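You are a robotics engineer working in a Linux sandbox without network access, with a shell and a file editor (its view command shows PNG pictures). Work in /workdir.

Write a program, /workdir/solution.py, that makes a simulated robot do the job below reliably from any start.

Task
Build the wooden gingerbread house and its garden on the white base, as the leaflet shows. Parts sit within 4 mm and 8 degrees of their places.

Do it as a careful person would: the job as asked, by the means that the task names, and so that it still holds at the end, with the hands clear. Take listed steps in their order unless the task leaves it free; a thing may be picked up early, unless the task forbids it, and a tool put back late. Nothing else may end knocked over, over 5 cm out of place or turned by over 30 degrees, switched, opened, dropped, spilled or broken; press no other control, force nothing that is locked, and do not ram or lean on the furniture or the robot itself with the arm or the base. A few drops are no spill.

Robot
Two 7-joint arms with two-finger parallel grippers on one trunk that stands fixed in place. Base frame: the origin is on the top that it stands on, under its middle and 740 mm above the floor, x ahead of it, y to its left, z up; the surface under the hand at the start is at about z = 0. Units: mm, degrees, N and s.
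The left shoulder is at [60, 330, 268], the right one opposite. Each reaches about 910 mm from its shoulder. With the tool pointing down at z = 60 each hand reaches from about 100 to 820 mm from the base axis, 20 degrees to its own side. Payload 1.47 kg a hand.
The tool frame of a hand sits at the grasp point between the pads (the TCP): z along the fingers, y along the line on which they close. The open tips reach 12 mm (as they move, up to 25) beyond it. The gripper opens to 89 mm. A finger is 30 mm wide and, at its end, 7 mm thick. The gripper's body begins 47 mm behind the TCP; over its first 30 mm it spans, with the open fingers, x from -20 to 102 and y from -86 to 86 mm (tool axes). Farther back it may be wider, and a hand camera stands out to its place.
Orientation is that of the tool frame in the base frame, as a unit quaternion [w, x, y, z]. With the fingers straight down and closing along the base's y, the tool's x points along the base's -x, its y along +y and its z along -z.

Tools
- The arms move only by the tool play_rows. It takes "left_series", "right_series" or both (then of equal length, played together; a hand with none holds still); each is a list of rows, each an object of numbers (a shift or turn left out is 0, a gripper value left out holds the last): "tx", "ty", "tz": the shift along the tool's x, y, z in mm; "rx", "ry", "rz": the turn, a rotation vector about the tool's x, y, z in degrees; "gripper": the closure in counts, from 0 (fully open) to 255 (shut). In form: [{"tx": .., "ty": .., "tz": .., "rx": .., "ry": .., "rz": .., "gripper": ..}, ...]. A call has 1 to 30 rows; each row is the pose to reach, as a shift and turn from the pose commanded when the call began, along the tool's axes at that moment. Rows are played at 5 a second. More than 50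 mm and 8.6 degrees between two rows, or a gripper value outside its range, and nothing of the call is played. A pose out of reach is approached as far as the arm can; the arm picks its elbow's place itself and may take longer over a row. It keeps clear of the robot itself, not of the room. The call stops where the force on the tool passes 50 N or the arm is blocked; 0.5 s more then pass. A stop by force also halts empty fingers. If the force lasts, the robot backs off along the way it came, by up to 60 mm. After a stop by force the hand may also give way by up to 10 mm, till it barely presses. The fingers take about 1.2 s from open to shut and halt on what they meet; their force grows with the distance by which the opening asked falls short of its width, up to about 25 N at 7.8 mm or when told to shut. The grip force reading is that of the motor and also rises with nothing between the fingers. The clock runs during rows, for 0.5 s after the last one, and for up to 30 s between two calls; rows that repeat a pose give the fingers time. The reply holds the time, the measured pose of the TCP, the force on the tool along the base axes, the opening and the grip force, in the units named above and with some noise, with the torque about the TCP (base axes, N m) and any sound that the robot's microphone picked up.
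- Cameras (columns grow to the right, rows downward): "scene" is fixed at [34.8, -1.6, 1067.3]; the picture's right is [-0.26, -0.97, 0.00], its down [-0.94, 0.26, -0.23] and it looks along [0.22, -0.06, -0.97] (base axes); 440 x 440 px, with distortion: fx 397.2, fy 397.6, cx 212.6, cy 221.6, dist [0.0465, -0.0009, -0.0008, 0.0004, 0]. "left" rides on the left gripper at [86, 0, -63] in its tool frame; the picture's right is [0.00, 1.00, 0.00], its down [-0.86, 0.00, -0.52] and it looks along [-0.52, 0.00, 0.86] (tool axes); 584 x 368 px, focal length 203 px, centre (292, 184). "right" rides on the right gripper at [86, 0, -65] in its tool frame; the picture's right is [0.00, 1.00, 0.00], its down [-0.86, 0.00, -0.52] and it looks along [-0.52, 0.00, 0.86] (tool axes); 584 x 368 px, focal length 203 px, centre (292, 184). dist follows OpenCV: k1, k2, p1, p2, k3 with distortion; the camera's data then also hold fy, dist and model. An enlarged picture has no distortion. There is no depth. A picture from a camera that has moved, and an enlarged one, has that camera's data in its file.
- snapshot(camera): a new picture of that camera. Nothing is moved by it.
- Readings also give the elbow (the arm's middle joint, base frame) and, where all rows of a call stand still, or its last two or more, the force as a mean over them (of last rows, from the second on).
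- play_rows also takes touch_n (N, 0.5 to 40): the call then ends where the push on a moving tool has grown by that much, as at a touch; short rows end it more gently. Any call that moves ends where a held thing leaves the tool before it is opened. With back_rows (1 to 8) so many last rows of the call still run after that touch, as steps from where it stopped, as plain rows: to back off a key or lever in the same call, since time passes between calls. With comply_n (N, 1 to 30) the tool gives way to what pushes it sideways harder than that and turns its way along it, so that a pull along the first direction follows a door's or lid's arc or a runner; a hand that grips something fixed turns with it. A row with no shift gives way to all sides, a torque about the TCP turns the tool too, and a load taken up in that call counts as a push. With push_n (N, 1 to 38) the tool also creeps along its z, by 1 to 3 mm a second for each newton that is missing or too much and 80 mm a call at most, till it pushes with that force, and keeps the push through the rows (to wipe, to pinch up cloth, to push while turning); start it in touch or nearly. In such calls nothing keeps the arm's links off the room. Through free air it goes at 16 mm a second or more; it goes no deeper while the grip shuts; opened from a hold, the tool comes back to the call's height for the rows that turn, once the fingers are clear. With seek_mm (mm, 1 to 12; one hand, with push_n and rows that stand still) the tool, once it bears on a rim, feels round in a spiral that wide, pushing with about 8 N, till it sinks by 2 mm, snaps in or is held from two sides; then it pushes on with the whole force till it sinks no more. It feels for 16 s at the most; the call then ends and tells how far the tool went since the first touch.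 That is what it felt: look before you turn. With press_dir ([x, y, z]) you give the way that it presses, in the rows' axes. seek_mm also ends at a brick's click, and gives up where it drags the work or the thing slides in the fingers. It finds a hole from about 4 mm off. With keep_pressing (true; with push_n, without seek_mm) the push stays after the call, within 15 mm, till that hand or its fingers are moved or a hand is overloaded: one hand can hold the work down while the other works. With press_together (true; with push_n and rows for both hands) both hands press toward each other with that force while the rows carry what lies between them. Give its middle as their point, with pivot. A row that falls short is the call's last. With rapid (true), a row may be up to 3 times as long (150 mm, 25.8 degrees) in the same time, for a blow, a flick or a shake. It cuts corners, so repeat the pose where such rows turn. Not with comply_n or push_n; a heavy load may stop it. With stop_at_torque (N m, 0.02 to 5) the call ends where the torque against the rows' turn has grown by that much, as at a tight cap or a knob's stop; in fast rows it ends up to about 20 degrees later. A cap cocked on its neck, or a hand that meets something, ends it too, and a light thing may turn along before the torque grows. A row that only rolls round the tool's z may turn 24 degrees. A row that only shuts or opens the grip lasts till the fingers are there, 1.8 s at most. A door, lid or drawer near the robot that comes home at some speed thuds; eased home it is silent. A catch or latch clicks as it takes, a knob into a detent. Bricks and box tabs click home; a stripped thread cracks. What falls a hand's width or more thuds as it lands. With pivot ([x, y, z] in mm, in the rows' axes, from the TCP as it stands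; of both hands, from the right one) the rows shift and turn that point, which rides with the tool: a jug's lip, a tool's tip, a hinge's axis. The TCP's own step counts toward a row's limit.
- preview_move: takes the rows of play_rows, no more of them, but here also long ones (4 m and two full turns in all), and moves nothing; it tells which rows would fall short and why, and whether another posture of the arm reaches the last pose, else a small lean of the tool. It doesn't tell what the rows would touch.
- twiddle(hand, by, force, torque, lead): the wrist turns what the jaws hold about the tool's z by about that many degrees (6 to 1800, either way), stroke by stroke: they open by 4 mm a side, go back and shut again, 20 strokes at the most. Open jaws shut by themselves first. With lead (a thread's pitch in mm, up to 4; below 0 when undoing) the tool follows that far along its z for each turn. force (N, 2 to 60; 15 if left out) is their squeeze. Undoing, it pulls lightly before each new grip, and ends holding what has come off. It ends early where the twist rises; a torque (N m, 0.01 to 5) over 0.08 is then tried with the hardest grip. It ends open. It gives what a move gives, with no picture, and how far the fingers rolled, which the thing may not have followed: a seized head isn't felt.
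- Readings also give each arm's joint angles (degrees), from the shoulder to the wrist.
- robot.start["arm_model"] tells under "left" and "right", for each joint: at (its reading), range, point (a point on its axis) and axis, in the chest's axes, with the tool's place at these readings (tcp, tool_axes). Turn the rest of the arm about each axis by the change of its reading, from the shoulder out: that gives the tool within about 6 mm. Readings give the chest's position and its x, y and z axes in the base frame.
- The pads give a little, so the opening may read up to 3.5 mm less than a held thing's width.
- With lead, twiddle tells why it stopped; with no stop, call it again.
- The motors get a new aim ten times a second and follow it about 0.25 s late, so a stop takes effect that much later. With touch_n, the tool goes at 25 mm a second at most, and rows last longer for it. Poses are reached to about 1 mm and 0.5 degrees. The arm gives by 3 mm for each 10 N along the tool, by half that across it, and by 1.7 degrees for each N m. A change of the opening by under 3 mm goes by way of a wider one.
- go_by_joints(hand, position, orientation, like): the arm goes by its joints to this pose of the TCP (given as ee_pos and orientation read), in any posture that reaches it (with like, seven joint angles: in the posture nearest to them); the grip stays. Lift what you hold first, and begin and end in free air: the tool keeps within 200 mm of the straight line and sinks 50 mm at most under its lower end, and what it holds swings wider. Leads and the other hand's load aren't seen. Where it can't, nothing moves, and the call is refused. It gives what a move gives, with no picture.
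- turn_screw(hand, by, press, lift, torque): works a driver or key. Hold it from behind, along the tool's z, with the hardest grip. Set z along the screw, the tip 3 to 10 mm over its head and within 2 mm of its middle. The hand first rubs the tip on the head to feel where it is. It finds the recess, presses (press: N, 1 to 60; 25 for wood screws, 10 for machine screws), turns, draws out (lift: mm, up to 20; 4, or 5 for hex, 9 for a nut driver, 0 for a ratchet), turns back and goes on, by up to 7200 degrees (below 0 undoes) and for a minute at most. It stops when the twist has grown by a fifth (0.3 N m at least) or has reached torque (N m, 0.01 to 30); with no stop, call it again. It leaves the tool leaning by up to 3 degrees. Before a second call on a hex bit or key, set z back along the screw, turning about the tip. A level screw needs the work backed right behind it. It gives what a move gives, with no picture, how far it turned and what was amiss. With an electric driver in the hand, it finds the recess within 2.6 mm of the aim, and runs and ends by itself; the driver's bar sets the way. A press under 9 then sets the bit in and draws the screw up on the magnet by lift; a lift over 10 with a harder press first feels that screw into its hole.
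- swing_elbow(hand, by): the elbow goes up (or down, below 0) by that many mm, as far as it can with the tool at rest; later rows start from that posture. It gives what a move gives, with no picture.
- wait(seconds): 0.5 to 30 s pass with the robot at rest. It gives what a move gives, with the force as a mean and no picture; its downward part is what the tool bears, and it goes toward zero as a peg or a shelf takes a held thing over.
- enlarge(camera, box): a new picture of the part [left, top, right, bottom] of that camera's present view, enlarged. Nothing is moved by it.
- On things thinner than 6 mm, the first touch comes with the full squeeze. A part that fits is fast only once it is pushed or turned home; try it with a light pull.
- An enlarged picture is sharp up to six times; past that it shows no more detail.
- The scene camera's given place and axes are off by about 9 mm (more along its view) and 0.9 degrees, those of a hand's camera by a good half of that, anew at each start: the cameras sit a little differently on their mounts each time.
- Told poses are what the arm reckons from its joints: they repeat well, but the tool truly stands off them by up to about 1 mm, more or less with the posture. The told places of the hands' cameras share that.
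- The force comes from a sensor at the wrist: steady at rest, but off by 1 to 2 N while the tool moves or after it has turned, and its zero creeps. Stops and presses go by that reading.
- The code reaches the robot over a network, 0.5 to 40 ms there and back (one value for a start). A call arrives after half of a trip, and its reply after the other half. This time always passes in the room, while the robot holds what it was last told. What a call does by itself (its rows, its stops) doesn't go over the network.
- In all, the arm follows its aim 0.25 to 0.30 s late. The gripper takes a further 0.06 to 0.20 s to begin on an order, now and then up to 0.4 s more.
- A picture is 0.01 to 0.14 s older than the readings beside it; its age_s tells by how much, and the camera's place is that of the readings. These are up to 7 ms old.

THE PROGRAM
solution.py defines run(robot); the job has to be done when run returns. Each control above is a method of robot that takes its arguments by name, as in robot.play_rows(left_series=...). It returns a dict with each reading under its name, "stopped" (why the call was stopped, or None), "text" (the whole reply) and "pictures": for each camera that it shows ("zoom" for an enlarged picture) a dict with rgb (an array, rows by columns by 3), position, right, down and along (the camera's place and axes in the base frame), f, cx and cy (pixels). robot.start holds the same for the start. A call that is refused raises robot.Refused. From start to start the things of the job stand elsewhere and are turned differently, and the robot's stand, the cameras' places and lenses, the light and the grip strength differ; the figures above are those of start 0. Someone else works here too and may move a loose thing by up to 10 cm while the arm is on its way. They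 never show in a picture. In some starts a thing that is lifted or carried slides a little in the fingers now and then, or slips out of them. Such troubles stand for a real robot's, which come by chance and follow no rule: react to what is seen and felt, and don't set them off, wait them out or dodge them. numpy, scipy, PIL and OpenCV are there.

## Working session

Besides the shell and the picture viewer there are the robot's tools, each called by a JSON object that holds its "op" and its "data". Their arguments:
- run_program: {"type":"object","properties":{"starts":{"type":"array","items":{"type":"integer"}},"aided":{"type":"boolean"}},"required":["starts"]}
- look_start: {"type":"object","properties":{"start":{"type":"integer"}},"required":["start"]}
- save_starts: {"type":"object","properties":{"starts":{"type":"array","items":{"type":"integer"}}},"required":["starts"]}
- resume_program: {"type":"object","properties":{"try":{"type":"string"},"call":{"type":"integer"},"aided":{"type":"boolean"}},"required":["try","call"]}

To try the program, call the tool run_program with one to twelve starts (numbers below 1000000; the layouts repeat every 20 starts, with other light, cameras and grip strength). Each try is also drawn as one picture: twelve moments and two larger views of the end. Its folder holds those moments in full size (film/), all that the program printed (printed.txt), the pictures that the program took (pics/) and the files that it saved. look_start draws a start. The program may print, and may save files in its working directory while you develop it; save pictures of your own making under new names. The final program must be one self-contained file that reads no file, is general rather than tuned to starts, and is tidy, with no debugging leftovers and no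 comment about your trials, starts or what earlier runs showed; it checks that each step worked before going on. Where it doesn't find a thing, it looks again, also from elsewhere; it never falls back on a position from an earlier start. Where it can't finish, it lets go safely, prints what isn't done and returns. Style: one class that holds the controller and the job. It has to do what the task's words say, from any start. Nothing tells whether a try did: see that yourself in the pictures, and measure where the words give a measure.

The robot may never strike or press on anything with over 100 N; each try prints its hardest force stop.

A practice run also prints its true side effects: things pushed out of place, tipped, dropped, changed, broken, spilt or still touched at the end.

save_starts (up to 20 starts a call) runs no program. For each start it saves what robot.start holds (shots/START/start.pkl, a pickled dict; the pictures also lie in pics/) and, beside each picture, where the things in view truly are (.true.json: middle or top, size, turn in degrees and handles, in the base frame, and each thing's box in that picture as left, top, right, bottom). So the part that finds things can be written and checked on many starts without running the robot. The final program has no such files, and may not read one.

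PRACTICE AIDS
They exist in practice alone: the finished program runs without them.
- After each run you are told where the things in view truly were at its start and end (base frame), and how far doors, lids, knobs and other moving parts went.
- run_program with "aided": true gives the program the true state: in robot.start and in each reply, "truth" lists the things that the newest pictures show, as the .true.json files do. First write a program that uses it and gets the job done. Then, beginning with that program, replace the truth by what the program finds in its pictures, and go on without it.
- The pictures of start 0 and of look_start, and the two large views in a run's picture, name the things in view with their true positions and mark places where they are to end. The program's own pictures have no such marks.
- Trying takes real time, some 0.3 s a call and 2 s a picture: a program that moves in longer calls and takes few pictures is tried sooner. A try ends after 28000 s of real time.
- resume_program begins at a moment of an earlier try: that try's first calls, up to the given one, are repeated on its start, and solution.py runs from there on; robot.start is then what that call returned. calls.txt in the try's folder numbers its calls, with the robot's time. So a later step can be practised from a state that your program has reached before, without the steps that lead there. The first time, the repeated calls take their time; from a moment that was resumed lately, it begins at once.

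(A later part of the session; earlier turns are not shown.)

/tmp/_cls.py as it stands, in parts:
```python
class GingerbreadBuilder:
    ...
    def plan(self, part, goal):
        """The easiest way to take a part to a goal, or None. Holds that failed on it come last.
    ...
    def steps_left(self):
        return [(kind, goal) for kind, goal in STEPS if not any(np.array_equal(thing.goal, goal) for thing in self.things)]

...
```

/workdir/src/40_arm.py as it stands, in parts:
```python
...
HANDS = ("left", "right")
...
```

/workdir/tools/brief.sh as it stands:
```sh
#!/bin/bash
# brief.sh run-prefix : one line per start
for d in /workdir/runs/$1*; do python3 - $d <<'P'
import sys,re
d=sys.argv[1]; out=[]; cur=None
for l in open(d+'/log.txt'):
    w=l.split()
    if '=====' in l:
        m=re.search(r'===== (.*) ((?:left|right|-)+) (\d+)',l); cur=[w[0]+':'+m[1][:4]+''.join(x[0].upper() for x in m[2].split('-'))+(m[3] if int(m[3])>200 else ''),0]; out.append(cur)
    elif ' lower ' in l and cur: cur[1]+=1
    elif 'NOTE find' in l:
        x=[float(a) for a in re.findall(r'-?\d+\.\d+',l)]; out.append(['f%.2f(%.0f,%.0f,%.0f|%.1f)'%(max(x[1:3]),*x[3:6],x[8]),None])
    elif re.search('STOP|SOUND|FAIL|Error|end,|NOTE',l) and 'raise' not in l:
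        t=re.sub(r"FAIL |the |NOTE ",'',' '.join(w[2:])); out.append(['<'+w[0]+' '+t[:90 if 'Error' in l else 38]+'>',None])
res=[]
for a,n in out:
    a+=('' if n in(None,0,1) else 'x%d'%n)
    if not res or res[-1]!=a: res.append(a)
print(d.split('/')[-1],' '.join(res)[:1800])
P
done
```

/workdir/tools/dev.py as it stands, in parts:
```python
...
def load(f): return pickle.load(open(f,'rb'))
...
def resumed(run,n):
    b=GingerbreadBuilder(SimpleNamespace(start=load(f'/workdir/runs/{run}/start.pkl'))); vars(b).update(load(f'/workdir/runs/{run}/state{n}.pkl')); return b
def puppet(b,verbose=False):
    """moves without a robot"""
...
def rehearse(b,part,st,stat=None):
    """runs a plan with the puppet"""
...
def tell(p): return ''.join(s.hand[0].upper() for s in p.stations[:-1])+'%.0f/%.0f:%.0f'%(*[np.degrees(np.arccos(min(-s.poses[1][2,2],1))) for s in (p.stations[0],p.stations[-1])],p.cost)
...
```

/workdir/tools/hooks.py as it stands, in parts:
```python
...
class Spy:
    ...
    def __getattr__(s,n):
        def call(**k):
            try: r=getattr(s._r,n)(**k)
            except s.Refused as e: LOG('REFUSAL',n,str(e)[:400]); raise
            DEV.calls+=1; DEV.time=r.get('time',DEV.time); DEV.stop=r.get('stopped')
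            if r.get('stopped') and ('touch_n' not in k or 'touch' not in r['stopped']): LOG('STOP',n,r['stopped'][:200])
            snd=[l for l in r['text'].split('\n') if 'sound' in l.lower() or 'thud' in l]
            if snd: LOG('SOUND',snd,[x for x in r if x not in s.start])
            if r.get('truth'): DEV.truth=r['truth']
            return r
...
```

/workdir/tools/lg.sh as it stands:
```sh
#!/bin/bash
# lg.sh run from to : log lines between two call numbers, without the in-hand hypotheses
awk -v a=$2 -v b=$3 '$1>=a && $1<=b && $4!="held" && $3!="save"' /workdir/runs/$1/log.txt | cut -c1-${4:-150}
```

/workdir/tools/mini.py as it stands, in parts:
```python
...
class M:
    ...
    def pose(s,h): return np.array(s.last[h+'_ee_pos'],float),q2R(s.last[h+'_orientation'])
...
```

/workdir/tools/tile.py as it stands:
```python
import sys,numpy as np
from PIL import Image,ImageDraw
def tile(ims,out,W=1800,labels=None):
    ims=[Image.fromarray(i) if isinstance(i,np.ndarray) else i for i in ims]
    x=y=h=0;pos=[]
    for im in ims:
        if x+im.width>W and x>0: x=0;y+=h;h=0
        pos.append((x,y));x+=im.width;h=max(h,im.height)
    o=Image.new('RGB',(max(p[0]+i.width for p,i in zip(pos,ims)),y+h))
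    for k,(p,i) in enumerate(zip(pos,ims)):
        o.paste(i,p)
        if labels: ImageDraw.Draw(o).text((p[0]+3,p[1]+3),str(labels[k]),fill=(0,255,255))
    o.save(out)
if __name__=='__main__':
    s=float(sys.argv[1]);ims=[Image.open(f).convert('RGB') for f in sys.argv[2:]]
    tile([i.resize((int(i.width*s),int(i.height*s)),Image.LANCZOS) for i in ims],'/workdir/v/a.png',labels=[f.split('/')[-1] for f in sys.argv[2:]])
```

{"op": "run_program", "data": {"starts": [169,189,209,173,193,170,190,176,162,168]}}

```text
start 169: the program ran to its end; ended at 3360 s after 2043 calls; force stops 0; side effects: none; picture: runs/040_start169/film.png
truly, at the start (base frame, mm): snow base middle [355.0, 130.0, 11.0], turned -90.0 degrees; side wall middle [323.0, 454.0, 54.0], turned -89.0 degrees; side wall middle [255.0, 454.0, 54.0], turned -89.0 degrees; gable wall middle [459.0, 456.0, 72.0], turned -89.0 degrees; gable wall middle [391.0, 455.0, 72.0], turned -89.0 degrees; roof panel middle [180.0, -149.0, 19.0], turned -21.0 degrees; roof panel middle [425.0, -92.0, 33.0], turned -90.0 degrees; icing ridge middle [400.0, -185.0, 29.0], turned -90.0 degrees; chimney middle [183.0, -275.0, 11.0], turned 58.0 degrees; toy door middle [257.0, 317.0, 42.0], turned -89.0 degrees; tree base middle [393.0, 318.0, 43.0], turned -89.0 degrees; tree top middle [461.0, 319.0, 51.0], turned -89.0 degrees; cookie figure middle [325.0, 318.0, 50.0], turned -89.0 degrees; candy post middle [207.0, 70.0, 30.0], turned 100.0 degrees; candy post middle [244.0, -316.0, 30.0], turned 104.0 degrees; gingerbread house leaflet middle [627.0, 144.0, 133.0], turned -91.0 degrees
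truly, at the end (base frame, mm): snow base middle [356.0, 132.0, 11.0], turned -90.0 degrees; side wall middle [381.0, 219.0, 54.0], turned -180.0 degrees; side wall middle [381.0, 127.0, 54.0], turned -180.0 degrees; gable wall middle [337.0, 173.0, 84.0], turned -90.0 degrees; gable wall middle [425.0, 173.0, 84.0], turned 90.0 degrees; roof panel middle [382.0, 126.0, 124.0], turned 90.0 degrees; roof panel middle [381.0, 220.0, 124.0], turned -90.0 degrees; icing ridge middle [383.0, 206.0, 151.0], turned -89.0 degrees; chimney middle [200.0, 184.0, 16.0], turned 0.0 degrees; toy door middle [324.0, 172.0, 42.0], turned 90.0 degrees; tree base middle [393.0, 318.0, 43.0], turned -89.0 degrees; tree top middle [461.0, 319.0, 51.0], turned -89.0 degrees; cookie figure middle [325.0, 318.0, 50.0], turned -89.0 degrees; candy post middle [207.0, 70.0, 30.0], turned 100.0 degrees; candy post middle [244.0, -316.0, 30.0], turned 104.0 degrees; wall board middle [358.0, 403.0, 11.0], turned -89.0 degrees
Trouble: the chimney doesn't go in
Trouble: the chimney doesn't go in
Trouble: the chimney doesn't go in
Trouble: the chimney doesn't go in
Trouble: there is no free way for the left arm
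Trouble: the chimney doesn't go in
Trouble: the chimney doesn't go in
Trouble: the chimney doesn't go in
Not done: chimney, tree base, tree top, candy post, candy post, figure

start 189: the program ran to its end; ended at 941 s after 659 calls; force stops 0; side effects: none; picture: runs/040_start189/film.png
truly, at the start (base frame, mm): snow base middle [355.0, 130.0, 11.0], turned -90.0 degrees; side wall middle [324.0, 454.0, 54.0], turned -89.0 degrees; side wall middle [256.0, 454.0, 54.0], turned -89.0 degrees; gable wall middle [460.0, 456.0, 72.0], turned -89.0 degrees; gable wall middle [392.0, 455.0, 72.0], turned -89.0 degrees; roof panel middle [180.0, -149.0, 19.0], turned -21.0 degrees; roof panel middle [425.0, -92.0, 33.0], turned -90.0 degrees; icing ridge middle [400.0, -185.0, 29.0], turned -90.0 degrees; chimney middle [183.0, -275.0, 11.0], turned 58.0 degrees; toy door middle [257.0, 317.0, 42.0], turned -89.0 degrees; tree base middle [393.0, 318.0, 43.0], turned -89.0 degrees; tree top middle [461.0, 319.0, 51.0], turned -89.0 degrees; cookie figure middle [325.0, 317.0, 50.0], turned -89.0 degrees; candy post middle [207.0, 70.0, 30.0], turned 100.0 degrees; candy post middle [244.0, -316.0, 30.0], turned 104.0 degrees; gingerbread house leaflet middle [627.0, 144.0, 133.0], turned -91.0 degrees
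truly, at the end (base frame, mm): snow base middle [355.0, 130.0, 11.0], turned -90.0 degrees; side wall middle [381.0, 216.0, 54.0], turned 180.0 degrees; side wall middle [380.0, 124.0, 54.0], turned 180.0 degrees; gable wall middle [337.0, 170.0, 84.0], turned -90.0 degrees; gable wall middle [425.0, 170.0, 84.0], turned 90.0 degrees; roof panel middle [381.0, 217.0, 124.0], turned -90.0 degrees; roof panel middle [381.0, 123.0, 124.0], turned -90.0 degrees; icing ridge middle [381.0, 170.0, 158.0], turned -90.0 degrees; chimney middle [381.0, 170.0, 177.0], turned 0.0 degrees; toy door middle [323.0, 170.0, 42.0], turned 90.0 degrees; tree base middle [405.0, 44.0, 43.0], turned 90.0 degrees; tree top middle [405.0, 44.0, 63.0], turned 0.0 degrees; cookie figure middle [297.0, 52.0, 50.0], turned 89.0 degrees; candy post middle [281.0, 218.0, 40.0], turned -128.0 degrees; candy post middle [281.0, 122.0, 40.0], turned -114.0 degrees; wall board middle [358.0, 403.0, 11.0], turned -89.0 degrees
The house and its garden are built.

start 209: the program ran to its end; ended at 920 s after 654 calls; force stops 0; side effects: none; picture: runs/040_start209/film.png
truly, at the start (base frame, mm): snow base middle [355.0, 130.0, 11.0], turned -90.0 degrees; side wall middle [324.0, 454.0, 54.0], turned -89.0 degrees; side wall middle [256.0, 454.0, 54.0], turned -89.0 degrees; gable wall middle [460.0, 456.0, 72.0], turned -89.0 degrees; gable wall middle [392.0, 455.0, 72.0], turned -89.0 degrees; roof panel middle [180.0, -149.0, 19.0], turned -21.0 degrees; roof panel middle [425.0, -92.0, 33.0], turned -90.0 degrees; icing ridge middle [400.0, -185.0, 29.0], turned -90.0 degrees; chimney middle [183.0, -275.0, 11.0], turned 58.0 degrees; toy door middle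 [257.0, 317.0, 42.0], turned -89.0 degrees; tree base middle [393.0, 318.0, 43.0], turned -89.0 degrees; tree top middle [461.0, 319.0, 51.0], turned -89.0 degrees; cookie figure middle [325.0, 317.0, 50.0], turned -89.0 degrees; candy post middle [207.0, 70.0, 30.0], turned 100.0 degrees; candy post middle [244.0, -316.0, 30.0], turned 104.0 degrees; gingerbread house leaflet middle [627.0, 144.0, 133.0], turned -91.0 degrees
truly, at the end (base frame, mm): snow base middle [355.0, 130.0, 11.0], turned -90.0 degrees; side wall middle [380.0, 216.0, 54.0], turned -180.0 degrees; side wall middle [380.0, 124.0, 54.0], turned -180.0 degrees; gable wall middle [336.0, 170.0, 84.0], turned -90.0 degrees; gable wall middle [424.0, 171.0, 84.0], turned 90.0 degrees; roof panel middle [381.0, 124.0, 124.0], turned 90.0 degrees; roof panel middle [381.0, 217.0, 124.0], turned -90.0 degrees; icing ridge middle [381.0, 170.0, 158.0], turned -90.0 degrees; chimney middle [381.0, 171.0, 177.0], turned 0.0 degrees; toy door middle [324.0, 170.0, 42.0], turned 90.0 degrees; tree base middle [405.0, 43.0, 43.0], turned 90.0 degrees; tree top middle [406.0, 43.0, 63.0], turned 0.0 degrees; cookie figure middle [297.0, 52.0, 50.0], turned -90.0 degrees; candy post middle [281.0, 218.0, 40.0], turned -120.0 degrees; candy post middle [281.0, 122.0, 40.0], turned -66.0 degrees; wall board middle [358.0, 403.0, 11.0], turned -89.0 degrees
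The house and its garden are built.

start 173: the program ran to its end; ended at 938 s after 663 calls; force stops 0; side effects: none; picture: runs/040_start173/film.png
truly, at the start (base frame, mm): snow base middle [273.0, -87.0, 11.0], turned -167.0 degrees; side wall middle [272.0, 247.0, 54.0], turned -88.0 degrees; side wall middle [204.0, 244.0, 54.0], turned -88.0 degrees; gable wall middle [408.0, 252.0, 72.0], turned -88.0 degrees; gable wall middle [340.0, 249.0, 72.0], turned -88.0 degrees; roof panel middle [235.0, -292.0, 33.0], turned -90.0 degrees; roof panel middle [375.0, -292.0, 33.0], turned -90.0 degrees; icing ridge middle [260.0, -525.0, 19.0], turned 83.0 degrees; toy door middle [209.0, 107.0, 42.0], turned -88.0 degrees; tree base middle [344.0, 112.0, 43.0], turned -88.0 degrees; tree top middle [412.0, 115.0, 51.0], turned -88.0 degrees; cookie figure middle [276.0, 110.0, 50.0], turned -88.0 degrees; candy post middle [323.0, -455.0, 40.0], turned 107.0 degrees; candy post middle [150.0, -499.0, 30.0], turned 107.0 degrees; gingerbread house leaflet middle [578.0, -92.0, 133.0], turned -89.0 degrees; wall board middle [307.0, 196.0, 11.0], turned -88.0 degrees
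truly, at the end (base frame, mm): snow base middle [273.0, -87.0, 11.0], turned -167.0 degrees; side wall middle [273.0, -113.0, 54.0], turned -77.0 degrees; side wall middle [363.0, -93.0, 54.0], turned -77.0 degrees; gable wall middle [308.0, -60.0, 84.0], turned 13.0 degrees; gable wall middle [328.0, -145.0, 84.0], turned -167.0 degrees; roof panel middle [273.0, -114.0, 124.0], turned 13.0 degrees; roof panel middle [364.0, -93.0, 124.0], turned 13.0 degrees; icing ridge middle [318.0, -103.0, 158.0], turned -167.0 degrees; chimney middle [319.0, -102.0, 177.0], turned 104.0 degrees; toy door middle [305.0, -47.0, 42.0], turned -167.0 degrees; tree base middle [201.0, -155.0, 43.0], turned 13.0 degrees; tree top middle [201.0, -156.0, 63.0], turned -77.0 degrees; cookie figure middle [184.0, -48.0, 50.0], turned 13.0 degrees; candy post middle [343.0, 4.0, 40.0], turned -156.0 degrees; candy post middle [249.0, -17.0, 40.0], turned -47.0 degrees; wall board middle [307.0, 196.0, 11.0], turned -88.0 degrees
Trouble: the side wall slipped out of the fingers
The house and its garden are built.

start 193: the program ran to its end; ended at 1160 s after 773 calls; force stops 0; side effects: none; picture: runs/040_start193/film.png
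truly, at the start (base frame, mm): snow base middle [273.0, -87.0, 11.0], turned -167.0 degrees; side wall middle [272.0, 247.0, 54.0], turned -88.0 degrees; side wall middle [204.0, 244.0, 54.0], turned -88.0 degrees; gable wall middle [408.0, 251.0, 72.0], turned -88.0 degrees; gable wall middle [340.0, 249.0, 72.0], turned -88.0 degrees; roof panel middle [235.0, -292.0, 33.0], turned -90.0 degrees; roof panel middle [375.0, -292.0, 33.0], turned -90.0 degrees; icing ridge middle [260.0, -525.0, 19.0], turned 83.0 degrees; toy door middle [209.0, 107.0, 42.0], turned -88.0 degrees; tree base middle [344.0, 112.0, 43.0], turned -88.0 degrees; tree top middle [412.0, 115.0, 51.0], turned -88.0 degrees; cookie figure middle [277.0, 110.0, 50.0], turned -88.0 degrees; candy post middle [323.0, -455.0, 40.0], turned 107.0 degrees; candy post middle [150.0, -499.0, 30.0], turned 107.0 degrees; wall board middle [308.0, 196.0, 11.0], turned -88.0 degrees; gingerbread house leaflet middle [578.0, -92.0, 133.0], turned -89.0 degrees
truly, at the end (base frame, mm): snow base middle [273.0, -87.0, 11.0], turned -167.0 degrees; side wall middle [273.0, -113.0, 54.0], turned -77.0 degrees; side wall middle [363.0, -92.0, 54.0], turned 103.0 degrees; gable wall middle [309.0, -59.0, 84.0], turned -167.0 degrees; gable wall middle [329.0, -146.0, 84.0], turned -167.0 degrees; roof panel middle [273.0, -112.0, 124.0], turned 13.0 degrees; roof panel middle [364.0, -92.0, 124.0], turned 13.0 degrees; icing ridge middle [318.0, -102.0, 158.0], turned -167.0 degrees; chimney middle [318.0, -102.0, 177.0], turned 13.0 degrees; toy door middle [306.0, -47.0, 42.0], turned 13.0 degrees; tree base middle [200.0, -155.0, 43.0], turned 13.0 degrees; tree top middle [200.0, -154.0, 63.0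], turned -77.0 degrees; cookie figure middle [184.0, -48.0, 50.0], turned 13.0 degrees; candy post middle [343.0, 4.0, 40.0], turned -152.0 degrees; candy post middle [249.0, -17.0, 40.0], turned -65.0 degrees; wall board middle [308.0, 196.0, 11.0], turned -88.0 degrees
Trouble: the gable wall slipped out of the fingers
The house and its garden are built.

start 170: the program ran to its end; ended at 806 s after 557 calls; force stops 0; side effects: none; picture: runs/040_start170/film.png
truly, at the start (base frame, mm): snow base middle [207.0, -48.0, 11.0], turned 3.0 degrees; side wall middle [325.0, 258.0, 54.0], turned -89.0 degrees; side wall middle [257.0, 257.0, 54.0], turned -89.0 degrees; gable wall middle [461.0, 261.0, 72.0], turned -89.0 degrees; gable wall middle [393.0, 260.0, 72.0], turned -89.0 degrees; roof panel middle [285.0, -292.0, 33.0], turned -90.0 degrees; roof panel middle [440.0, -124.0, 13.0], turned -62.0 degrees; icing ridge middle [490.0, -376.0, 23.0], turned 0.0 degrees; chimney middle [325.0, -521.0, 11.0], turned -10.0 degrees; toy door middle [260.0, 120.0, 42.0], turned -89.0 degrees; tree base middle [396.0, 123.0, 43.0], turned -89.0 degrees; tree top middle [464.0, 124.0, 51.0], turned -89.0 degrees; cookie figure middle [328.0, 121.0, 50.0], turned -89.0 degrees; candy post middle [291.0, -423.0, 40.0], turned 149.0 degrees; candy post middle [167.0, -279.0, 30.0], turned 148.0 degrees; gingerbread house leaflet middle [630.0, -70.0, 133.0], turned -90.0 degrees
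truly, at the end (base frame, mm): snow base middle [207.0, -48.0, 11.0], turned 3.0 degrees; side wall middle [212.0, -22.0, 54.0], turned -87.0 degrees; side wall middle [120.0, -28.0, 54.0], turned 93.0 degrees; gable wall middle [164.0, 19.0, 84.0], turned 4.0 degrees; gable wall middle [169.0, -69.0, 84.0], turned -177.0 degrees; roof panel middle [119.0, -27.0, 124.0], turned -177.0 degrees; roof panel middle [213.0, -21.0, 124.0], turned 3.0 degrees; icing ridge middle [166.0, -24.0, 158.0], turned -177.0 degrees; chimney middle [167.0, -24.0, 177.0], turned -86.0 degrees; toy door middle [169.0, -81.0, 42.0], turned -176.0 degrees; tree base middle [290.0, 8.0, 43.0], turned -177.0 degrees; tree top middle [290.0, 8.0, 63.0], turned -87.0 degrees; cookie figure middle [288.0, -101.0, 50.0], turned 3.0 degrees; candy post middle [123.0, -127.0, 40.0], turned 26.0 degrees; candy post middle [219.0, -121.0, 40.0], turned 77.0 degrees; wall board middle [360.0, 207.0, 11.0], turned -89.0 degrees
The house and its garden are built.

start 190: the program ran to its end; ended at 821 s after 590 calls; force stops 0; side effects: none; picture: runs/040_start190/film.png
truly, at the start (base frame, mm): snow base middle [207.0, -48.0, 11.0], turned 3.0 degrees; side wall middle [325.0, 258.0, 54.0], turned -89.0 degrees; side wall middle [257.0, 257.0, 54.0], turned -89.0 degrees; gable wall middle [461.0, 261.0, 72.0], turned -89.0 degrees; gable wall middle [393.0, 260.0, 72.0], turned -89.0 degrees; roof panel middle [285.0, -292.0, 33.0], turned -90.0 degrees; roof panel middle [440.0, -124.0, 13.0], turned -62.0 degrees; icing ridge middle [490.0, -376.0, 23.0], turned 0.0 degrees; chimney middle [325.0, -521.0, 11.0], turned -10.0 degrees; toy door middle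 [260.0, 120.0, 42.0], turned -89.0 degrees; tree base middle [396.0, 123.0, 43.0], turned -89.0 degrees; tree top middle [464.0, 124.0, 51.0], turned -89.0 degrees; cookie figure middle [328.0, 121.0, 50.0], turned -89.0 degrees; candy post middle [291.0, -423.0, 40.0], turned 149.0 degrees; candy post middle [167.0, -279.0, 30.0], turned 148.0 degrees; wall board middle [360.0, 207.0, 11.0], turned -89.0 degrees
truly, at the end (base frame, mm): snow base middle [207.0, -48.0, 11.0], turned 3.0 degrees; side wall middle [212.0, -22.0, 54.0], turned -87.0 degrees; side wall middle [120.0, -28.0, 54.0], turned 93.0 degrees; gable wall middle [163.0, 19.0, 84.0], turned 3.0 degrees; gable wall middle [168.0, -69.0, 84.0], turned -176.0 degrees; roof panel middle [119.0, -28.0, 124.0], turned -177.0 degrees; roof panel middle [213.0, -22.0, 124.0], turned 3.0 degrees; icing ridge middle [166.0, -25.0, 158.0], turned -177.0 degrees; chimney middle [166.0, -24.0, 177.0], turned -87.0 degrees; toy door middle [169.0, -81.0, 42.0], turned -176.0 degrees; tree base middle [290.0, 8.0, 43.0], turned -177.0 degrees; tree top middle [290.0, 8.0, 63.0], turned -86.0 degrees; cookie figure middle [288.0, -101.0, 50.0], turned 3.0 degrees; candy post middle [123.0, -127.0, 40.0], turned 83.0 degrees; candy post middle [219.0, -121.0, 40.0], turned 57.0 degrees; wall board middle [360.0, 207.0, 11.0], turned -89.0 degrees
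The house and its garden are built.

start 176: the program ran to its end; ended at 844 s after 597 calls; force stops 0; side effects: none; picture: runs/040_start176/film.png
truly, at the start (base frame, mm): snow base middle [266.0, 75.0, 11.0], turned -94.0 degrees; side wall middle [279.0, 416.0, 54.0], turned -94.0 degrees; side wall middle [211.0, 420.0, 54.0], turned -94.0 degrees; gable wall middle [415.0, 407.0, 72.0], turned -94.0 degrees; gable wall middle [347.0, 411.0, 72.0], turned -94.0 degrees; roof panel middle [106.0, -175.0, 18.0], turned -24.0 degrees; roof panel middle [375.0, -142.0, 33.0], turned -90.0 degrees; icing ridge middle [350.0, -234.0, 29.0], turned -90.0 degrees; chimney middle [328.0, -370.0, 11.0], turned -173.0 degrees; toy door middle [203.0, 283.0, 42.0], turned -94.0 degrees; tree base middle [338.0, 275.0, 43.0], turned -94.0 degrees; tree top middle [406.0, 270.0, 51.0], turned -94.0 degrees; cookie figure middle [270.0, 279.0, 50.0], turned -94.0 degrees; candy post middle [257.0, -187.0, 40.0], turned 74.0 degrees; candy post middle [254.0, -281.0, 40.0], turned 70.0 degrees; gingerbread house leaflet middle [580.0, 80.0, 133.0], turned -90.0 degrees
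truly, at the end (base frame, mm): snow base middle [266.0, 75.0, 11.0], turned -94.0 degrees; side wall middle [297.0, 159.0, 54.0], turned 176.0 degrees; side wall middle [291.0, 67.0, 54.0], turned 176.0 degrees; gable wall middle [338.0, 109.0, 84.0], turned 86.0 degrees; gable wall middle [250.0, 115.0, 84.0], turned -94.0 degrees; roof panel middle [292.0, 66.0, 124.0], turned -94.0 degrees; roof panel middle [298.0, 159.0, 124.0], turned -94.0 degrees; icing ridge middle [296.0, 112.0, 158.0], turned -94.0 degrees; chimney middle [296.0, 113.0, 177.0], turned 176.0 degrees; toy door middle [237.0, 116.0, 42.0], turned 87.0 degrees; tree base middle [310.0, -15.0, 43.0], turned 86.0 degrees; tree top middle [310.0, -15.0, 63.0], turned -4.0 degrees; cookie figure middle [203.0, 1.0, 50.0], turned -94.0 degrees; candy post middle [198.0, 168.0, 40.0], turned -76.0 degrees; candy post middle [191.0, 72.0, 40.0], turned -109.0 degrees; wall board middle [310.0, 362.0, 11.0], turned -94.0 degrees
The house and its garden are built.

start 162: the program ran to its end; ended at 803 s after 580 calls; force stops 0; side effects: none; picture: runs/040_start162/film.png
truly, at the start (base frame, mm): snow base middle [184.0, 155.0, 11.0], turned 0.0 degrees; side wall middle [334.0, 458.0, 54.0], turned -87.0 degrees; side wall middle [266.0, 454.0, 54.0], turned -87.0 degrees; gable wall middle [470.0, 465.0, 72.0], turned -87.0 degrees; gable wall middle [402.0, 461.0, 72.0], turned -87.0 degrees; roof panel middle [186.0, -154.0, 19.0], turned 9.0 degrees; roof panel middle [429.0, -61.0, 33.0], turned -89.0 degrees; icing ridge middle [173.0, 18.0, 19.0], turned -91.0 degrees; chimney middle [390.0, -181.0, 26.0], turned 39.0 degrees; toy door middle [273.0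, 318.0, 42.0], turned -87.0 degrees; tree base middle [409.0, 324.0, 43.0], turned -87.0 degrees; tree top middle [477.0, 328.0, 51.0], turned -87.0 degrees; cookie figure middle [341.0, 321.0, 50.0], turned -87.0 degrees; candy post middle [348.0, -207.0, 40.0], turned -19.0 degrees; candy post middle [248.0, -269.0, 30.0], turned -152.0 degrees; wall board middle [371.0, 408.0, 11.0], turned -87.0 degrees
truly, at the end (base frame, mm): snow base middle [184.0, 154.0, 11.0], turned 0.0 degrees; side wall middle [98.0, 179.0, 54.0], turned 90.0 degrees; side wall middle [190.0, 179.0, 54.0], turned 90.0 degrees; gable wall middle [144.0, 135.0, 84.0], turned -180.0 degrees; gable wall middle [144.0, 223.0, 84.0], turned 0.0 degrees; roof panel middle [191.0, 179.0, 124.0], turned -180.0 degrees; roof panel middle [97.0, 178.0, 124.0], turned -180.0 degrees; icing ridge middle [144.0, 178.0, 158.0], turned 0.0 degrees; chimney middle [144.0, 178.0, 177.0], turned 0.0 degrees; toy door middle [145.0, 123.0, 42.0], turned -180.0 degrees; tree base middle [271.0, 205.0, 43.0], turned -180.0 degrees; tree top middle [270.0, 204.0, 63.0], turned 91.0 degrees; cookie figure middle [263.0, 97.0, 50.0], turned 0.0 degrees; candy post middle [97.0, 80.0, 40.0], turned -62.0 degrees; candy post middle [193.0, 81.0, 40.0], turned 122.0 degrees; wall board middle [371.0, 408.0, 11.0], turned -87.0 degrees
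The house and its garden are built.

start 168: the program ran to its end; ended at 813 s after 588 calls; force stops 0; side effects: none; picture: runs/040_start168/film.png
truly, at the start (base frame, mm): snow base middle [280.0, -101.0, 11.0], turned -175.0 degrees; side wall middle [324.0, 259.0, 54.0], turned -86.0 degrees; side wall middle [257.0, 255.0, 54.0], turned -86.0 degrees; gable wall middle [460.0, 268.0, 72.0], turned -86.0 degrees; gable wall middle [392.0, 263.0, 72.0], turned -86.0 degrees; roof panel middle [285.0, -292.0, 33.0], turned -90.0 degrees; roof panel middle [425.0, -292.0, 33.0], turned -90.0 degrees; icing ridge middle [321.0, -499.0, 28.0], turned 12.0 degrees; chimney middle [527.0, -405.0, 11.0], turned 116.0 degrees; toy door middle [265.0, 118.0, 42.0], turned -86.0 degrees; tree base middle [401.0, 127.0, 43.0], turned -86.0 degrees; tree top middle [469.0, 131.0, 51.0], turned -86.0 degrees; cookie figure middle [333.0, 122.0, 50.0], turned -86.0 degrees; candy post middle [225.0, -369.0, 40.0], turned 89.0 degrees; candy post middle [490.0, -497.0, 30.0], turned 34.0 degrees; wall board middle [362.0, 209.0, 11.0], turned -86.0 degrees
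truly, at the end (base frame, mm): snow base middle [280.0, -101.0, 11.0], turned -175.0 degrees; side wall middle [369.0, -118.0, 54.0], turned -85.0 degrees; side wall middle [277.0, -127.0, 54.0], turned 95.0 degrees; gable wall middle [328.0, -166.0, 84.0], turned 6.0 degrees; gable wall middle [319.0, -79.0, 84.0], turned -175.0 degrees; roof panel middle [277.0, -128.0, 124.0], turned -175.0 degrees; roof panel middle [370.0, -118.0, 124.0], turned 5.0 degrees; icing ridge middle [324.0, -123.0, 158.0], turned 5.0 degrees; chimney middle [324.0, -123.0, 177.0], turned -174.0 degrees; toy door middle [317.0, -66.0, 42.0], turned -175.0 degrees; tree base middle [199.0, -160.0, 43.0], turned -175.0 degrees; tree top middle [199.0, -160.0, 63.0], turned -85.0 degrees; cookie figure middle [197.0, -50.0, 50.0], turned 5.0 degrees; candy post middle [266.0, -28.0, 40.0], turned -130.0 degrees; candy post middle [361.0, -19.0, 40.0], turned 111.0 degrees; wall board middle [362.0, 209.0, 11.0], turned -86.0 degrees
The house and its garden are built.
```

```bash
cd /workdir; cp solution.py data/good_040.py; tools/brief.sh 040 | cut -c1-700; tools/lg.sh 040_start169 325 470 140 | grep -v "STOP play_rows.*touch"
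```

```text
040_start162 55:sideLx2 <84 STOP play_rows stopped in row 9 (left > <85 STOP play_rows stopped in row 12 (left> 91:sideL <121 STOP play_rows stopped in row 18 (left> 127:gablL <157 STOP play_rows stopped in row 10 (left> 163:gablL <193 STOP play_rows stopped in row 9 (left > 199:doorLx2 <227 STOP play_rows stopped in row 8 (left > <228 STOP play_rows stopped in row 11 (left> 234:roofL <262 STOP play_rows stopped in row 21 (left> 268:roofL <297 STOP play_rows stopped in row 22 (left> 303:ridgL <332 STOP play_rows stopped in row 19 (left> 338:chimL <367 STOP play_rows stopped in row 20 (left> 373:treeLx12 <400 STOP play_rows stopped in row 7 (left > <401 STOP play_rows stopped in row 4 (left >
040_start168 55:sideL <85 STOP play_rows stopped in row 19 (left> 91:sideR <121 STOP play_rows stopped in row 18 (righ> 127:gablL <157 STOP play_rows stopped in row 11 (left> 163:gablL <192 STOP play_rows stopped in row 11 (left> 198:doorRx2 <227 STOP play_rows stopped in row 9 (right> <228 STOP play_rows stopped in row 12 (righ> 234:roofR <263 STOP play_rows stopped in row 22 (righ> 269:roofL <299 STOP play_rows stopped in row 21 (left> 305:ridgR <334 STOP play_rows stopped in row 19 (righ> 340:chimRL438 <392 STOP play_rows stopped in row 19 (left> 398:treeL <429 STOP play_rows stopped in row 19 (left> 435:treeR <468 STOP play_rows stopped in row 4 (right> 474:candR <504 STOP play_rows stop
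040_start169 f0.78(244,-316,30|1.0) f0.69(207,70,29|1.0) 82:sideL <110 STOP play_rows stopped in row 18 (left> 116:sideLx5 <146 STOP play_rows stopped in row 8 (left > <149 STOP play_rows stopped in row 8 (left > <152 STOP play_rows stopped in row 8 (left > <155 STOP play_rows stopped in row 8 (left > <156 STOP play_rows stopped in row 12 (left> 162:gablL <191 STOP play_rows stopped in row 10 (left> 197:gablL <226 STOP play_rows stopped in row 9 (left > 232:doorL <261 STOP play_rows stopped in row 16 (left> 267:roofL <297 STOP play_rows stopped in row 20 (left> 303:roofL <328 STOP play_rows stopped in row 22 (left> 334:ridgL <362 STOP play_rows stopped in row 19 (left> 368:chimRLR916x31 <613
040_start170 55:sideR <84 STOP play_rows stopped in row 18 (righ> 90:sideLx2 <121 STOP play_rows stopped in row 9 (left > <122 STOP play_rows stopped in row 12 (left> 128:gablL <157 STOP play_rows stopped in row 10 (left> 163:gablL <192 STOP play_rows stopped in row 10 (left> 198:doorLx2 <229 STOP play_rows stopped in row 9 (left > <230 STOP play_rows stopped in row 13 (left> 236:roofL <265 STOP play_rows stopped in row 20 (left> 271:roofR <298 STOP play_rows stopped in row 20 (righ> 304:ridgR <335 STOP play_rows stopped in row 18 (righ> 341:chimR234 <369 STOP play_rows stopped in row 20 (righ> 375:treeL <403 STOP play_rows stopped in row 16 (left> 409:treeR <437 STOP play_rows stopped in ro
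040_start173 f0.87(260,-525,18|1.0) f0.73(323,-455,39|1.0) f0.78(150,-499,28|1.0) f0.76(144,-430,16|1.0) 107:sideR <129 side wall slipped out of fingers> f0.89(271,250,53|1.0) 145:sideR <174 STOP play_rows stopped in row 16 (righ> 180:sideL <209 STOP play_rows stopped in row 19 (left> 215:gablR <245 STOP play_rows stopped in row 10 (righ> 251:gablL <281 STOP play_rows stopped in row 11 (left> 287:doorR <316 STOP play_rows stopped in row 18 (righ> 322:roofR <351 STOP play_rows stopped in row 21 (righ> 357:roofL <387 STOP play_rows stopped in row 21 (left> 393:ridgR <423 STOP play_rows stopped in row 19 (righ> 429:chimR <457 STOP play_rows stopped in row 21 (righ> 463:treeRx6 <492 STOP play_ro
040_start176 f0.72(256,-187,39|1.0) f0.70(327,-370,11|-0.0) 81:sideL <110 STOP play_rows stopped in row 18 (left> 116:sideL <146 STOP play_rows stopped in row 18 (left> 152:gablL <181 STOP play_rows stopped in row 10 (left> 187:gablL <217 STOP play_rows stopped in row 10 (left> 223:doorR <254 STOP play_rows stopped in row 18 (righ> 260:roofL <290 STOP play_rows stopped in row 20 (left> 296:roofL <328 STOP play_rows stopped in row 21 (left> 334:ridgL <362 STOP play_rows stopped in row 19 (left> 368:chimR239 <397 STOP play_rows stopped in row 21 (righ> 403:treeR <433 STOP play_rows stopped in row 18 (righ> 439:treeL <469 STOP play_rows stopped in row 30 (left> 475:candLx2 <503 STOP play_rows s
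040_start189 f0.11(245,-175,56|-0.3) f0.81(180,-149,19|1.0) f0.64(207,70,30|1.0) f0.74(182,-275,10|-0.0) 102:sideL <130 STOP play_rows stopped in row 18 (left> 136:sideL <166 STOP play_rows stopped in row 18 (left> 172:gablL <201 STOP play_rows stopped in row 11 (left> 207:gablL <237 STOP play_rows stopped in row 10 (left> 243:doorL <271 STOP play_rows stopped in row 18 (left> 277:roofL <304 STOP play_rows stopped in row 20 (left> 310:roofL <338 STOP play_rows stopped in row 21 (left> 344:ridgL <372 STOP play_rows stopped in row 19 (left> 378:chimRLR916 <420 refused left [24.10 -10.60 8.20 145.50> <453 STOP play_rows stopped in row 20 (righ> 460:treeL <490 STOP play_rows stopped in row 16 (l
040_start190 f0.71(291,-423,39|1.0) 68:sideR <98 STOP play_rows stopped in row 16 (righ> 104:sideL <135 STOP play_rows stopped in row 16 (left> 141:gablL <170 STOP play_rows stopped in row 9 (left > 176:gablL <205 STOP play_rows stopped in row 10 (left> 211:doorLx8 <242 STOP play_rows stopped in row 10 (left> <243 STOP play_rows stopped in row 4 (left > <246 STOP play_rows stopped in row 8 (left > <247 STOP play_rows stopped in row 5 (left > <250 STOP play_rows stopped in row 9 (left > <253 STOP play_rows stopped in row 9 (left > <254 STOP play_rows stopped in row 5 (left > <257 STOP play_rows stopped in row 18 (left> 263:roofL <292 STOP play_rows stopped in row 20 (left> 298:roofR <325 STOP
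040_start193 f0.87(260,-525,19|1.0) f0.75(323,-455,40|1.0) f0.79(150,-499,29|1.0) f0.75(144,-429,16|1.0) 107:sideR <137 STOP play_rows stopped in row 17 (righ> 143:sideLx19 <172 STOP play_rows stopped in row 9 (left > <180 STOP play_rows stopped in row 11 (left> <181 STOP play_rows stopped in row 4 (left > <184 STOP play_rows stopped in row 11 (left> <185 STOP play_rows stopped in row 4 (left > <188 STOP play_rows stopped in row 10 (left> <189 STOP play_rows stopped in row 4 (left > <192 STOP play_rows stopped in row 10 (left> <193 STOP play_rows stopped in row 5 (left > <196 STOP play_rows stopped in row 9 (left > <197 STOP play_rows stopped in row 6 (left > <200 STOP play_rows stopped in r
040_start209 f0.73(207,70,28|1.0) f0.73(244,-316,28|1.0) f0.77(182,-275,10|0.0) 96:sideL <124 STOP play_rows stopped in row 19 (left> 130:sideL <160 STOP play_rows stopped in row 17 (left> 166:gablL <195 STOP play_rows stopped in row 11 (left> 201:gablL <231 STOP play_rows stopped in row 9 (left > 237:doorLx3 <266 STOP play_rows stopped in row 9 (left > <267 STOP play_rows stopped in row 3 (left > <270 STOP play_rows stopped in row 18 (left> 276:roofL <305 STOP play_rows stopped in row 20 (left> 311:roofL <337 STOP play_rows stopped in row 22 (left> 343:ridgL <371 STOP play_rows stopped in row 18 (left> 377:chimRLR912 <419 refused left [24.50 -10.70 8.10 145.80> <452 STOP play_rows stopped i
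325 461s hold [-0.21 0.28 0.08 0.00 0.14 0.07]
326 461s #104 site site 0.90(0.90 0.90) n626 [-0.24 0.32 0.08 0.07 -0.09 0.26]
328 468s STOP play_rows stopped in row 22 (left hand): the force on the tool changed by as much as was asked; the commanded pose now lies on
328 468s lower [-0.01 0.46 -0.60 -0.07 -0.03 -0.04] F[0.1, -0.2, -0.2] M[0.01, -0.01, 0.0] w19.1
334 473s #105 site site 0.88(0.88 0.85) n657 [-0.29 0.00 -0.38 0.02 -0.20 0.13]
334 473s #106 look roof panel 0.98(0.98 0.93) n807 [0.51 0.35 0.03 0.42 0.22 0.10]
334 473s placed roof panel [0.46 0.44 0.03 0.42 0.22 0.10]
334 473s ===== ridge left 24.08 [0.00 0.00 48.89 180.00 0.00 0.00]
342 484s #107 look ridge 0.91(0.91 0.99) n480 [-0.48 -0.13 0.23 -0.07 -0.47 -0.09]
345 486s #108 look ridge 0.90(0.90 0.99) n658 [0.00 0.04 -0.31 0.03 0.18 -0.01]
350 494s grasp [0.28 0.10 -0.02 -0.02 0.05 0.04] F[0.0, -0.1, 0.0] M[0.01, 0.0, 0.0] w8.0
354 498s hold [-0.30 0.23 -0.01 -0.06 0.01 -0.03]
359 504s hold [-0.26 0.18 -0.03 -0.09 0.03 -0.03]
360 504s #117 site site 0.93(0.93 0.89) n912 [0.34 0.21 -0.29 -0.37 0.09 -0.06]
362 510s STOP play_rows stopped in row 19 (left hand): the force on the tool changed by as much as was asked; the commanded pose now lies on
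362 510s lower [-0.09 0.74 0.84 0.30 -0.05 0.22] F[0.1, 0.4, 0.4] M[0.03, -0.01, 0.0] w8.0
368 515s #118 site site 0.86(0.86 0.84) n1013 [-0.12 -0.09 0.48 0.04 0.04 -0.07]
368 515s #119 look ridge 0.89(0.89 1.00) n348 [-0.55 0.59 -0.03 0.45 0.07 0.07]
368 515s placed ridge [-0.58 0.73 -0.03 0.45 0.07 0.07]
368 515s ===== chimney right-left-right 916.47 [23.40 0.00 20.50 0.00 -60.00 -0.00]
375 532s #120 look chimney 0.81(0.81 0.91) n275 [1.30 1.72 0.34 -1.74 1.24 -2.66]
378 534s #121 look chimney 0.85(0.85 0.92) n408 [-0.09 0.17 0.03 -0.14 -0.16 0.65]
383 542s grasp [0.22 0.25 -0.13 0.12 0.16 0.06] F[-0.1, -0.1, -0.2] M[0.03, -0.01, -0.01] w22.1
387 545s hold [-1.29 0.32 0.29 -0.00 0.12 -0.04]
390 554s hold [-1.22 0.43 -0.01 -0.01 0.34 -0.07]
406 574s grasp [-0.26 0.01 -0.20 0.05 0.04 -0.04] F[0.7, -0.2, 0.2] M[0.04, 0.01, 0.02] w22.1
410 579s hold [-0.05 -0.11 0.04 -0.04 0.01 0.04]
415 589s hold [-0.17 -0.29 0.24 0.01 0.11 0.14]
430 609s grasp [-0.30 0.07 -0.71 0.19 0.08 0.08] F[0.0, -0.5, 0.3] M[0.12, 0.04, 0.15] w22.1
434 614s hold [-0.03 0.15 0.18 -0.03 -0.30 0.02]
441 626s hold [-0.07 -0.03 0.07 -0.02 -0.10 -0.02]
442 626s #150 site site 0.51(0.58 0.64) n1234 [0.06 0.59 0.84 0.35 0.50 0.32]
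442 626s #151 look ridge 0.21(0.28 0.45) n324 [0.26 -0.24 -0.14 -0.03 -0.11 0.13]
444 634s lower [0.40 -0.23 -8.65 -0.28 0.06 0.15] F[-0.3, -0.1, -0.1] M[0.02, -0.04, -0.01] w22.1
449 643s lower [1.39 -0.64 -8.55 -0.28 0.06 0.15] F[0.0, -0.1, 0.5] M[-0.03, 0.01, 0.01] w22.1
454 652s lower [-1.00 -0.22 -8.24 -0.28 0.06 0.15] F[-0.1, -0.2, 0.2] M[0.03, -0.02, 0.0] w22.1
459 662s lower [0.11 0.77 -8.24 -0.28 0.06 0.15] F[0.0, 0.0, 0.0] M[0.0, 0.0, 0.0] w22.1
464 670s lower [0.19 -1.63 -7.84 -0.28 0.06 0.15] F[0.2, 0.0, 0.1] M[0.0, 0.03, 0.0] w22.1
```

```bash
cd /workdir && sed -i "s/if r.get('stopped') and ('touch_n' not in k or 'touch' not in r\['stopped'\])/if r.get('stopped') and 'as much as was asked' not in r['stopped']/" tools/hooks.py && grep -c "as much" tools/hooks.py; for d in runs/040*; do sed -i '/as much as was asked/d' $d/log.txt; done; tools/brief.sh 040 | cut -c1-900; sed -n 366,445p runs/040_start169/calls.txt | cut -c1-210 | grep -v "enlarge\|wait"; ls runs/040_start169/film
```

```text
1
040_start162 55:sideLx2 91:sideL 127:gablL 163:gablL 199:doorLx2 234:roofL 268:roofL 303:ridgL 338:chimL 373:treeLx12 434:treeL 467:candL 500:candL 535:figuL <580 end, real 1861 s>
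040_start168 55:sideL 91:sideR 127:gablL 163:gablL 198:doorRx2 234:roofR 269:roofL 305:ridgR 340:chimRL438 398:treeL 435:treeR 474:candR 510:candR 545:figuRx2 <588 end, real 1863 s>
040_start169 f0.78(244,-316,30|1.0) f0.69(207,70,29|1.0) 82:sideL 116:sideLx5 162:gablL 197:gablL 232:doorL 267:roofL 303:roofL 334:ridgL 368:chimRLR916x31 <613 chimney doesn't go in> f0.74(200,184,16|-1.0) 636:chimRx32 <840 chimney doesn't go in> f0.71(200,183,16|-1.0) 860:chimRx34 <1073 chimney doesn't go in> f0.86(200,183,16|1.0) 1093:chimRx36 <1313 chimney doesn't go in> f0.82(201,183,16|-1.0) 1333:chimL <1336 there is no free way for left arm> 1336:chimRx33 <1544 chimney doesn't go in> f0.87(200,184,16|1.0) 1569:chimLx38 <1804 chimney doesn't go in> f0.78(201,183,16|1.0) 1824:chimLx34 <2035 chimney doesn't go in> <2043 end, real 7595 s>
040_start170 55:sideR 90:sideLx2 128:gablL 163:gablL 198:doorLx2 236:roofL 271:roofR 304:ridgR 341:chimR234 375:treeL 409:treeR 443:candRx2 478:candL 513:figuL <557 end, real 1771 s>
040_start173 f0.87(260,-525,18|1.0) f0.73(323,-455,39|1.0) f0.78(150,-499,28|1.0) f0.76(144,-430,16|1.0) 107:sideR <129 side wall slipped out of fingers> f0.89(271,250,53|1.0) 145:sideR 180:sideL 215:gablR 251:gablL 287:doorR 322:roofR 357:roofL 393:ridgR 429:chimR 463:treeRx6 509:treeL 546:candR 584:candR 620:figuR <663 end, real 2119 s>
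040_start176 f0.72(256,-187,39|1.0) f0.70(327,-370,11|-0.0) 81:sideL 116:sideL 152:gablL 187:gablL 223:doorR 260:roofL 296:roofL 334:ridgL 368:chimR239 403:treeR 439:treeL 475:candLx2 510:candRx3 553:figuL <597 end, real 1904 s>
040_start189 f0.11(245,-175,56|-0.3) f0.81(180,-149,19|1.0) f0.64(207,70,30|1.0) f0.74(182,-275,10|-0.0) 102:sideL 136:sideL 172:gablL 207:gablL 243:doorL 277:roofL 310:roofL 344:ridgL 378:chimRLR916 <420 refused left [24.10 -10.60 8.20 145.50> 460:treeL 496:treeLx2 535:candRx3 576:candRx2 612:figuL <658 end, real 2060 s>
040_start190 f0.71(291,-423,39|1.0) 68:sideR 104:sideL 141:gablL 176:gablL 211:doorLx8 263:roofL 298:roofR 331:ridgR 368:chimR232 402:treeLx4 443:treeR 478:candR 511:candL 546:figuL <590 end, real 1816 s>
040_start193 f0.87(260,-525,19|1.0) f0.75(323,-455,40|1.0) f0.79(150,-499,29|1.0) f0.75(144,-429,16|1.0) 107:sideR 143:sideLx19 226:gablRx43 345:gablL <362 gable wall slipped out of fingers> f0.89(407,252,71|1.0) 376:gablL 412:doorR 447:roofR 482:roofL 518:ridgR 554:chimR 588:treeR 624:treeR 660:candR 695:candR 731:figuR <773 end, real 2491 s>
040_start209 f0.73(207,70,28|1.0) f0.73(244,-316,28|1.0) f0.77(182,-275,10|0.0) 96:sideL 130:sideL 166:gablL 201:gablL 237:doorLx3 276:roofL 311:roofL 343:ridgL 377:chimRLR912 <419 refused left [24.50 -10.70 8.10 145.80> 458:treeL 494:treeL 530:candR 564:candL 600:figuL <643 doubt candy post 0.52 [1.38 0.36]> <653 end, real 2009 s>
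369 525.1 s play_rows
370 527.1 s go_by_joints
373 530.8 s go_by_joints
376 533.0 s play_rows
379 534.8 s play_rows
380 536.4 s play_rows
381 539.5 s play_rows
382 541.1 s play_rows
384 543.4 s play_rows
385 544.4 s play_rows
388 553.1 s go_by_joints
391 555.2 s play_rows
392 557.2 s go_by_joints
393 558.6 s go_by_joints
396 562.2 s go_by_joints
399 564.9 s play_rows
402 566.7 s play_rows
403 568.3 s play_rows
404 571.4 s play_rows
405 573.0 s play_rows
407 575.1 s play_rows
408 577.6 s play_rows
411 581.6 s go_by_joints
412 585.7 s go_by_joints
413 588.3 s go_by_joints
416 591.0 s play_rows
417 593.1 s go_by_joints
420 596.5 s go_by_joints
423 600.0 s play_rows
426 601.8 s play_rows
427 603.4 s play_rows
428 606.5 s play_rows
429 607.9 s play_rows
431 610.0 s play_rows
432 612.5 s play_rows
435 616.2 s go_by_joints
436 617.9 s go_by_joints
437 623.9 s go_by_joints
438 625.2 s play_rows
443 628.1 s play_rows
444 633.6 s play_rows
00_0s.png
01_54s.png
02_199s.png
03_312s.png
04_484s.png
05_748s.png
06_1150s.png
07_1423s.png
08_1755s.png
09_2161s.png
10_2949s.png
11_3360s.png
```

```bash
cd /workdir && ls runs/040_start169/pics | awk -F_ '$1>=386 && $1<=442' | grep png | tr '\n' ' '; grep -n "^3[89][0-9] \|^4[0-4][0-9] " runs/040_start169/log.txt | grep "#" | awk '{print $1,$3,$4}' | tr '\n' ';'; cat > /tmp/a1.py <<'E'
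exec(open('/workdir/tools/dev.py').read())
b=puppet(resumed('040_start169',368),True)
part=[t for t in b.things if t.kind=='chimney'][0]
p=b.plan(part,b.base.pose@b.steps_left()[0][1]); print(tell(p))
for s in p.stations: print(s.hand,[P[:3,3].round() for P in s.poses],s.poses[1][:3,2],[P[:3,3].round() for P in getattr(s,'giver_poses',[])])
rehearse(b,part,p.stations)
for n in range(122,152,3):
    r=load(f'runs/040_start169/f{n:03d}.pkl')[1]; print(n,*[(r['tool'][h][:3,3].round(),r['tool'][h][:3,2],r['tool'][h][:3,0]) for h in HANDS])
E
python3 /tmp/a1.py | sed 's/array//g'
```

```text
390_zoom.png 394_zoom.png 395_zoom.png 396_zoom.png 404_zoom.png 405_zoom.png 409_zoom.png 412_zoom.png 415_zoom.png 425_zoom.png 428_zoom.png 433_zoom.png 436_zoom.png 439_zoom.png 205:387 #122 held;206:387 #123 held;207:387 #124 held;208:387 #125 held;210:390 #126 held;211:390 #127 held;212:390 #128 held;213:390 #129 held;215:398 #130 held;216:401 #131 held;218:410 #132 held;219:410 #133 held;220:410 #134 held;221:410 #135 held;223:415 #136 held;224:415 #137 held;225:415 #138 held;226:415 #139 held;228:422 #140 held;229:425 #141 held;231:434 #142 held;232:434 #143 held;233:434 #144 held;234:434 #145 held;236:441 #146 held;237:441 #147 held;238:441 #148 held;239:441 #149 held;241:442 #150 site;242:442 #151 look;245:446 #152 held;246:446 #153 held;RLR29/0:916
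right [([ 211., -289.,  101.]), ([ 178., -273.,   35.]), ([ 178., -273.,   80.])] [-0.44  0.21 -0.88] []
left [([380., 119., 261.]), ([380.,  16., 182.])] [ 0.   -0.79 -0.61] [([380., -24., 149.]), ([ 380., -111.,  216.])]
right [([ 380., -261.,  208.]), ([ 380., -141.,  159.])] [-0.    0.92 -0.38] [([380., -84., 148.]), ([380.,  17., 190.])]
right [([382., 171., 284.]), ([382., 171., 199.]), ([382., 171., 254.])] [-0.01 -0.   -1.  ] []
   right [   0.  -30.   -2.  166.   12.   70. -156.] [ 211. -289.  101.] arm gap 283 room 56 zmin 101 zmax 316
   right [-58. -34.  79. 148.  98.  76.  50.] [380. -24. 149.] arm gap 137 room 35 zmin 80 zmax 149
   left [   9.  -25.    2.  144.   45.   68. -100.] [362. 125. 257.] arm gap 127 room 154 zmin 237 zmax 257
   left [   4.  -25.    3.  148.   61.   66. -114.] [380. 119. 261.] arm gap 126 room 142 zmin 257 zmax 261
   right [ 10. -15.   0. 118.   0.  77.  51.] [ 456. -260.  316.] arm gap 79 room 79 zmin 216 zmax 316
   left [-38. -23.  69. 144. 105.  65. -42.] [370. -52. 215.] arm gap 160 room 84 zmin 182 zmax 219
   left [-67. -41.  99. 141. 124.  85.  48.] [380. -84. 148.] arm gap 143 room 84 zmin 148 zmax 215
   right [ 26. -10. -51. 145.  52.  83. 130.] [ 380. -261.  208.] arm gap 133 room 156 zmin 208 zmax 316
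   left [-10. -15.   0. 118.   0.  77.  47.] [456. 400. 316.] arm gap 99 room 61 zmin 190 zmax 316
   right [ 54.  25.   4.  75.  -1.  81. -32.] [382. 171. 284.] arm gap 86 room 129 zmin 159 zmax 284
122 (([382., 170., 243.]), ([-0., -0., -1.]), ([ 0., -1.,  0.])) (([ 179., -272.,   79.]), ([-0.43,  0.25, -0.87]), ([-0.73,  0.47,  0.5 ]))
125 (([382., 170., 243.]), ([-0., -0., -1.]), ([ 0., -1.,  0.])) (([ 179., -272.,   79.]), ([-0.43,  0.25, -0.87]), ([-0.73,  0.47,  0.5 ]))
128 (([382., 170., 243.]), ([-0., -0., -1.]), ([ 0., -1.,  0.])) (([379., -23., 149.]), ([ 0.  ,  0.79, -0.61]), ([-0.  , -0.61, -0.79]))
131 (([378.,  46., 206.]), ([ 0.02, -0.79, -0.62]), ([ 0.  , -0.62,  0.79])) (([379., -23., 149.]), ([ 0.  ,  0.79, -0.61]), ([-0.  , -0.61, -0.79]))
134 (([379.,  16., 183.]), ([ 0.01, -0.79, -0.62]), ([ 0.  , -0.62,  0.79])) (([ 380., -111.,  216.]), ([ 0.  ,  0.79, -0.61]), ([-0.  , -0.61, -0.79]))
137 (([380., -84., 148.]), ([-0.  , -0.92, -0.38]), ([ 0.  ,  0.38, -0.92])) (([ 456., -260.,  316.]), ([-0., -0., -1.]), ([ 0.75, -0.67, -0.  ]))
140 (([380., -84., 148.]), ([-0.  , -0.92, -0.38]), ([ 0.  ,  0.38, -0.92])) (([ 380., -260.,  208.]), ([-0.  ,  0.92, -0.38]), ([-1.,  0.,  0.]))
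143 (([379.,  10., 194.]), ([-0.  , -0.92, -0.39]), ([ 0.01,  0.39, -0.92])) (([ 381., -141.,  158.]), ([-0.02,  0.93, -0.38]), ([-1.  , -0.03, -0.01]))
146 (([456., 400., 317.]), ([ 0., -0., -1.]), ([ 0.55,  0.83, -0.  ])) (([382., 170., 225.]), ([-0.01,  0.  , -1.  ]), ([0., 1., 0.]))
149 (([456., 400., 317.]), ([ 0., -0., -1.]), ([ 0.55,  0.83, -0.  ])) (([382., 170., 225.]), ([-0.01,  0.  , -1.  ]), ([0., 1., 0.]))
```

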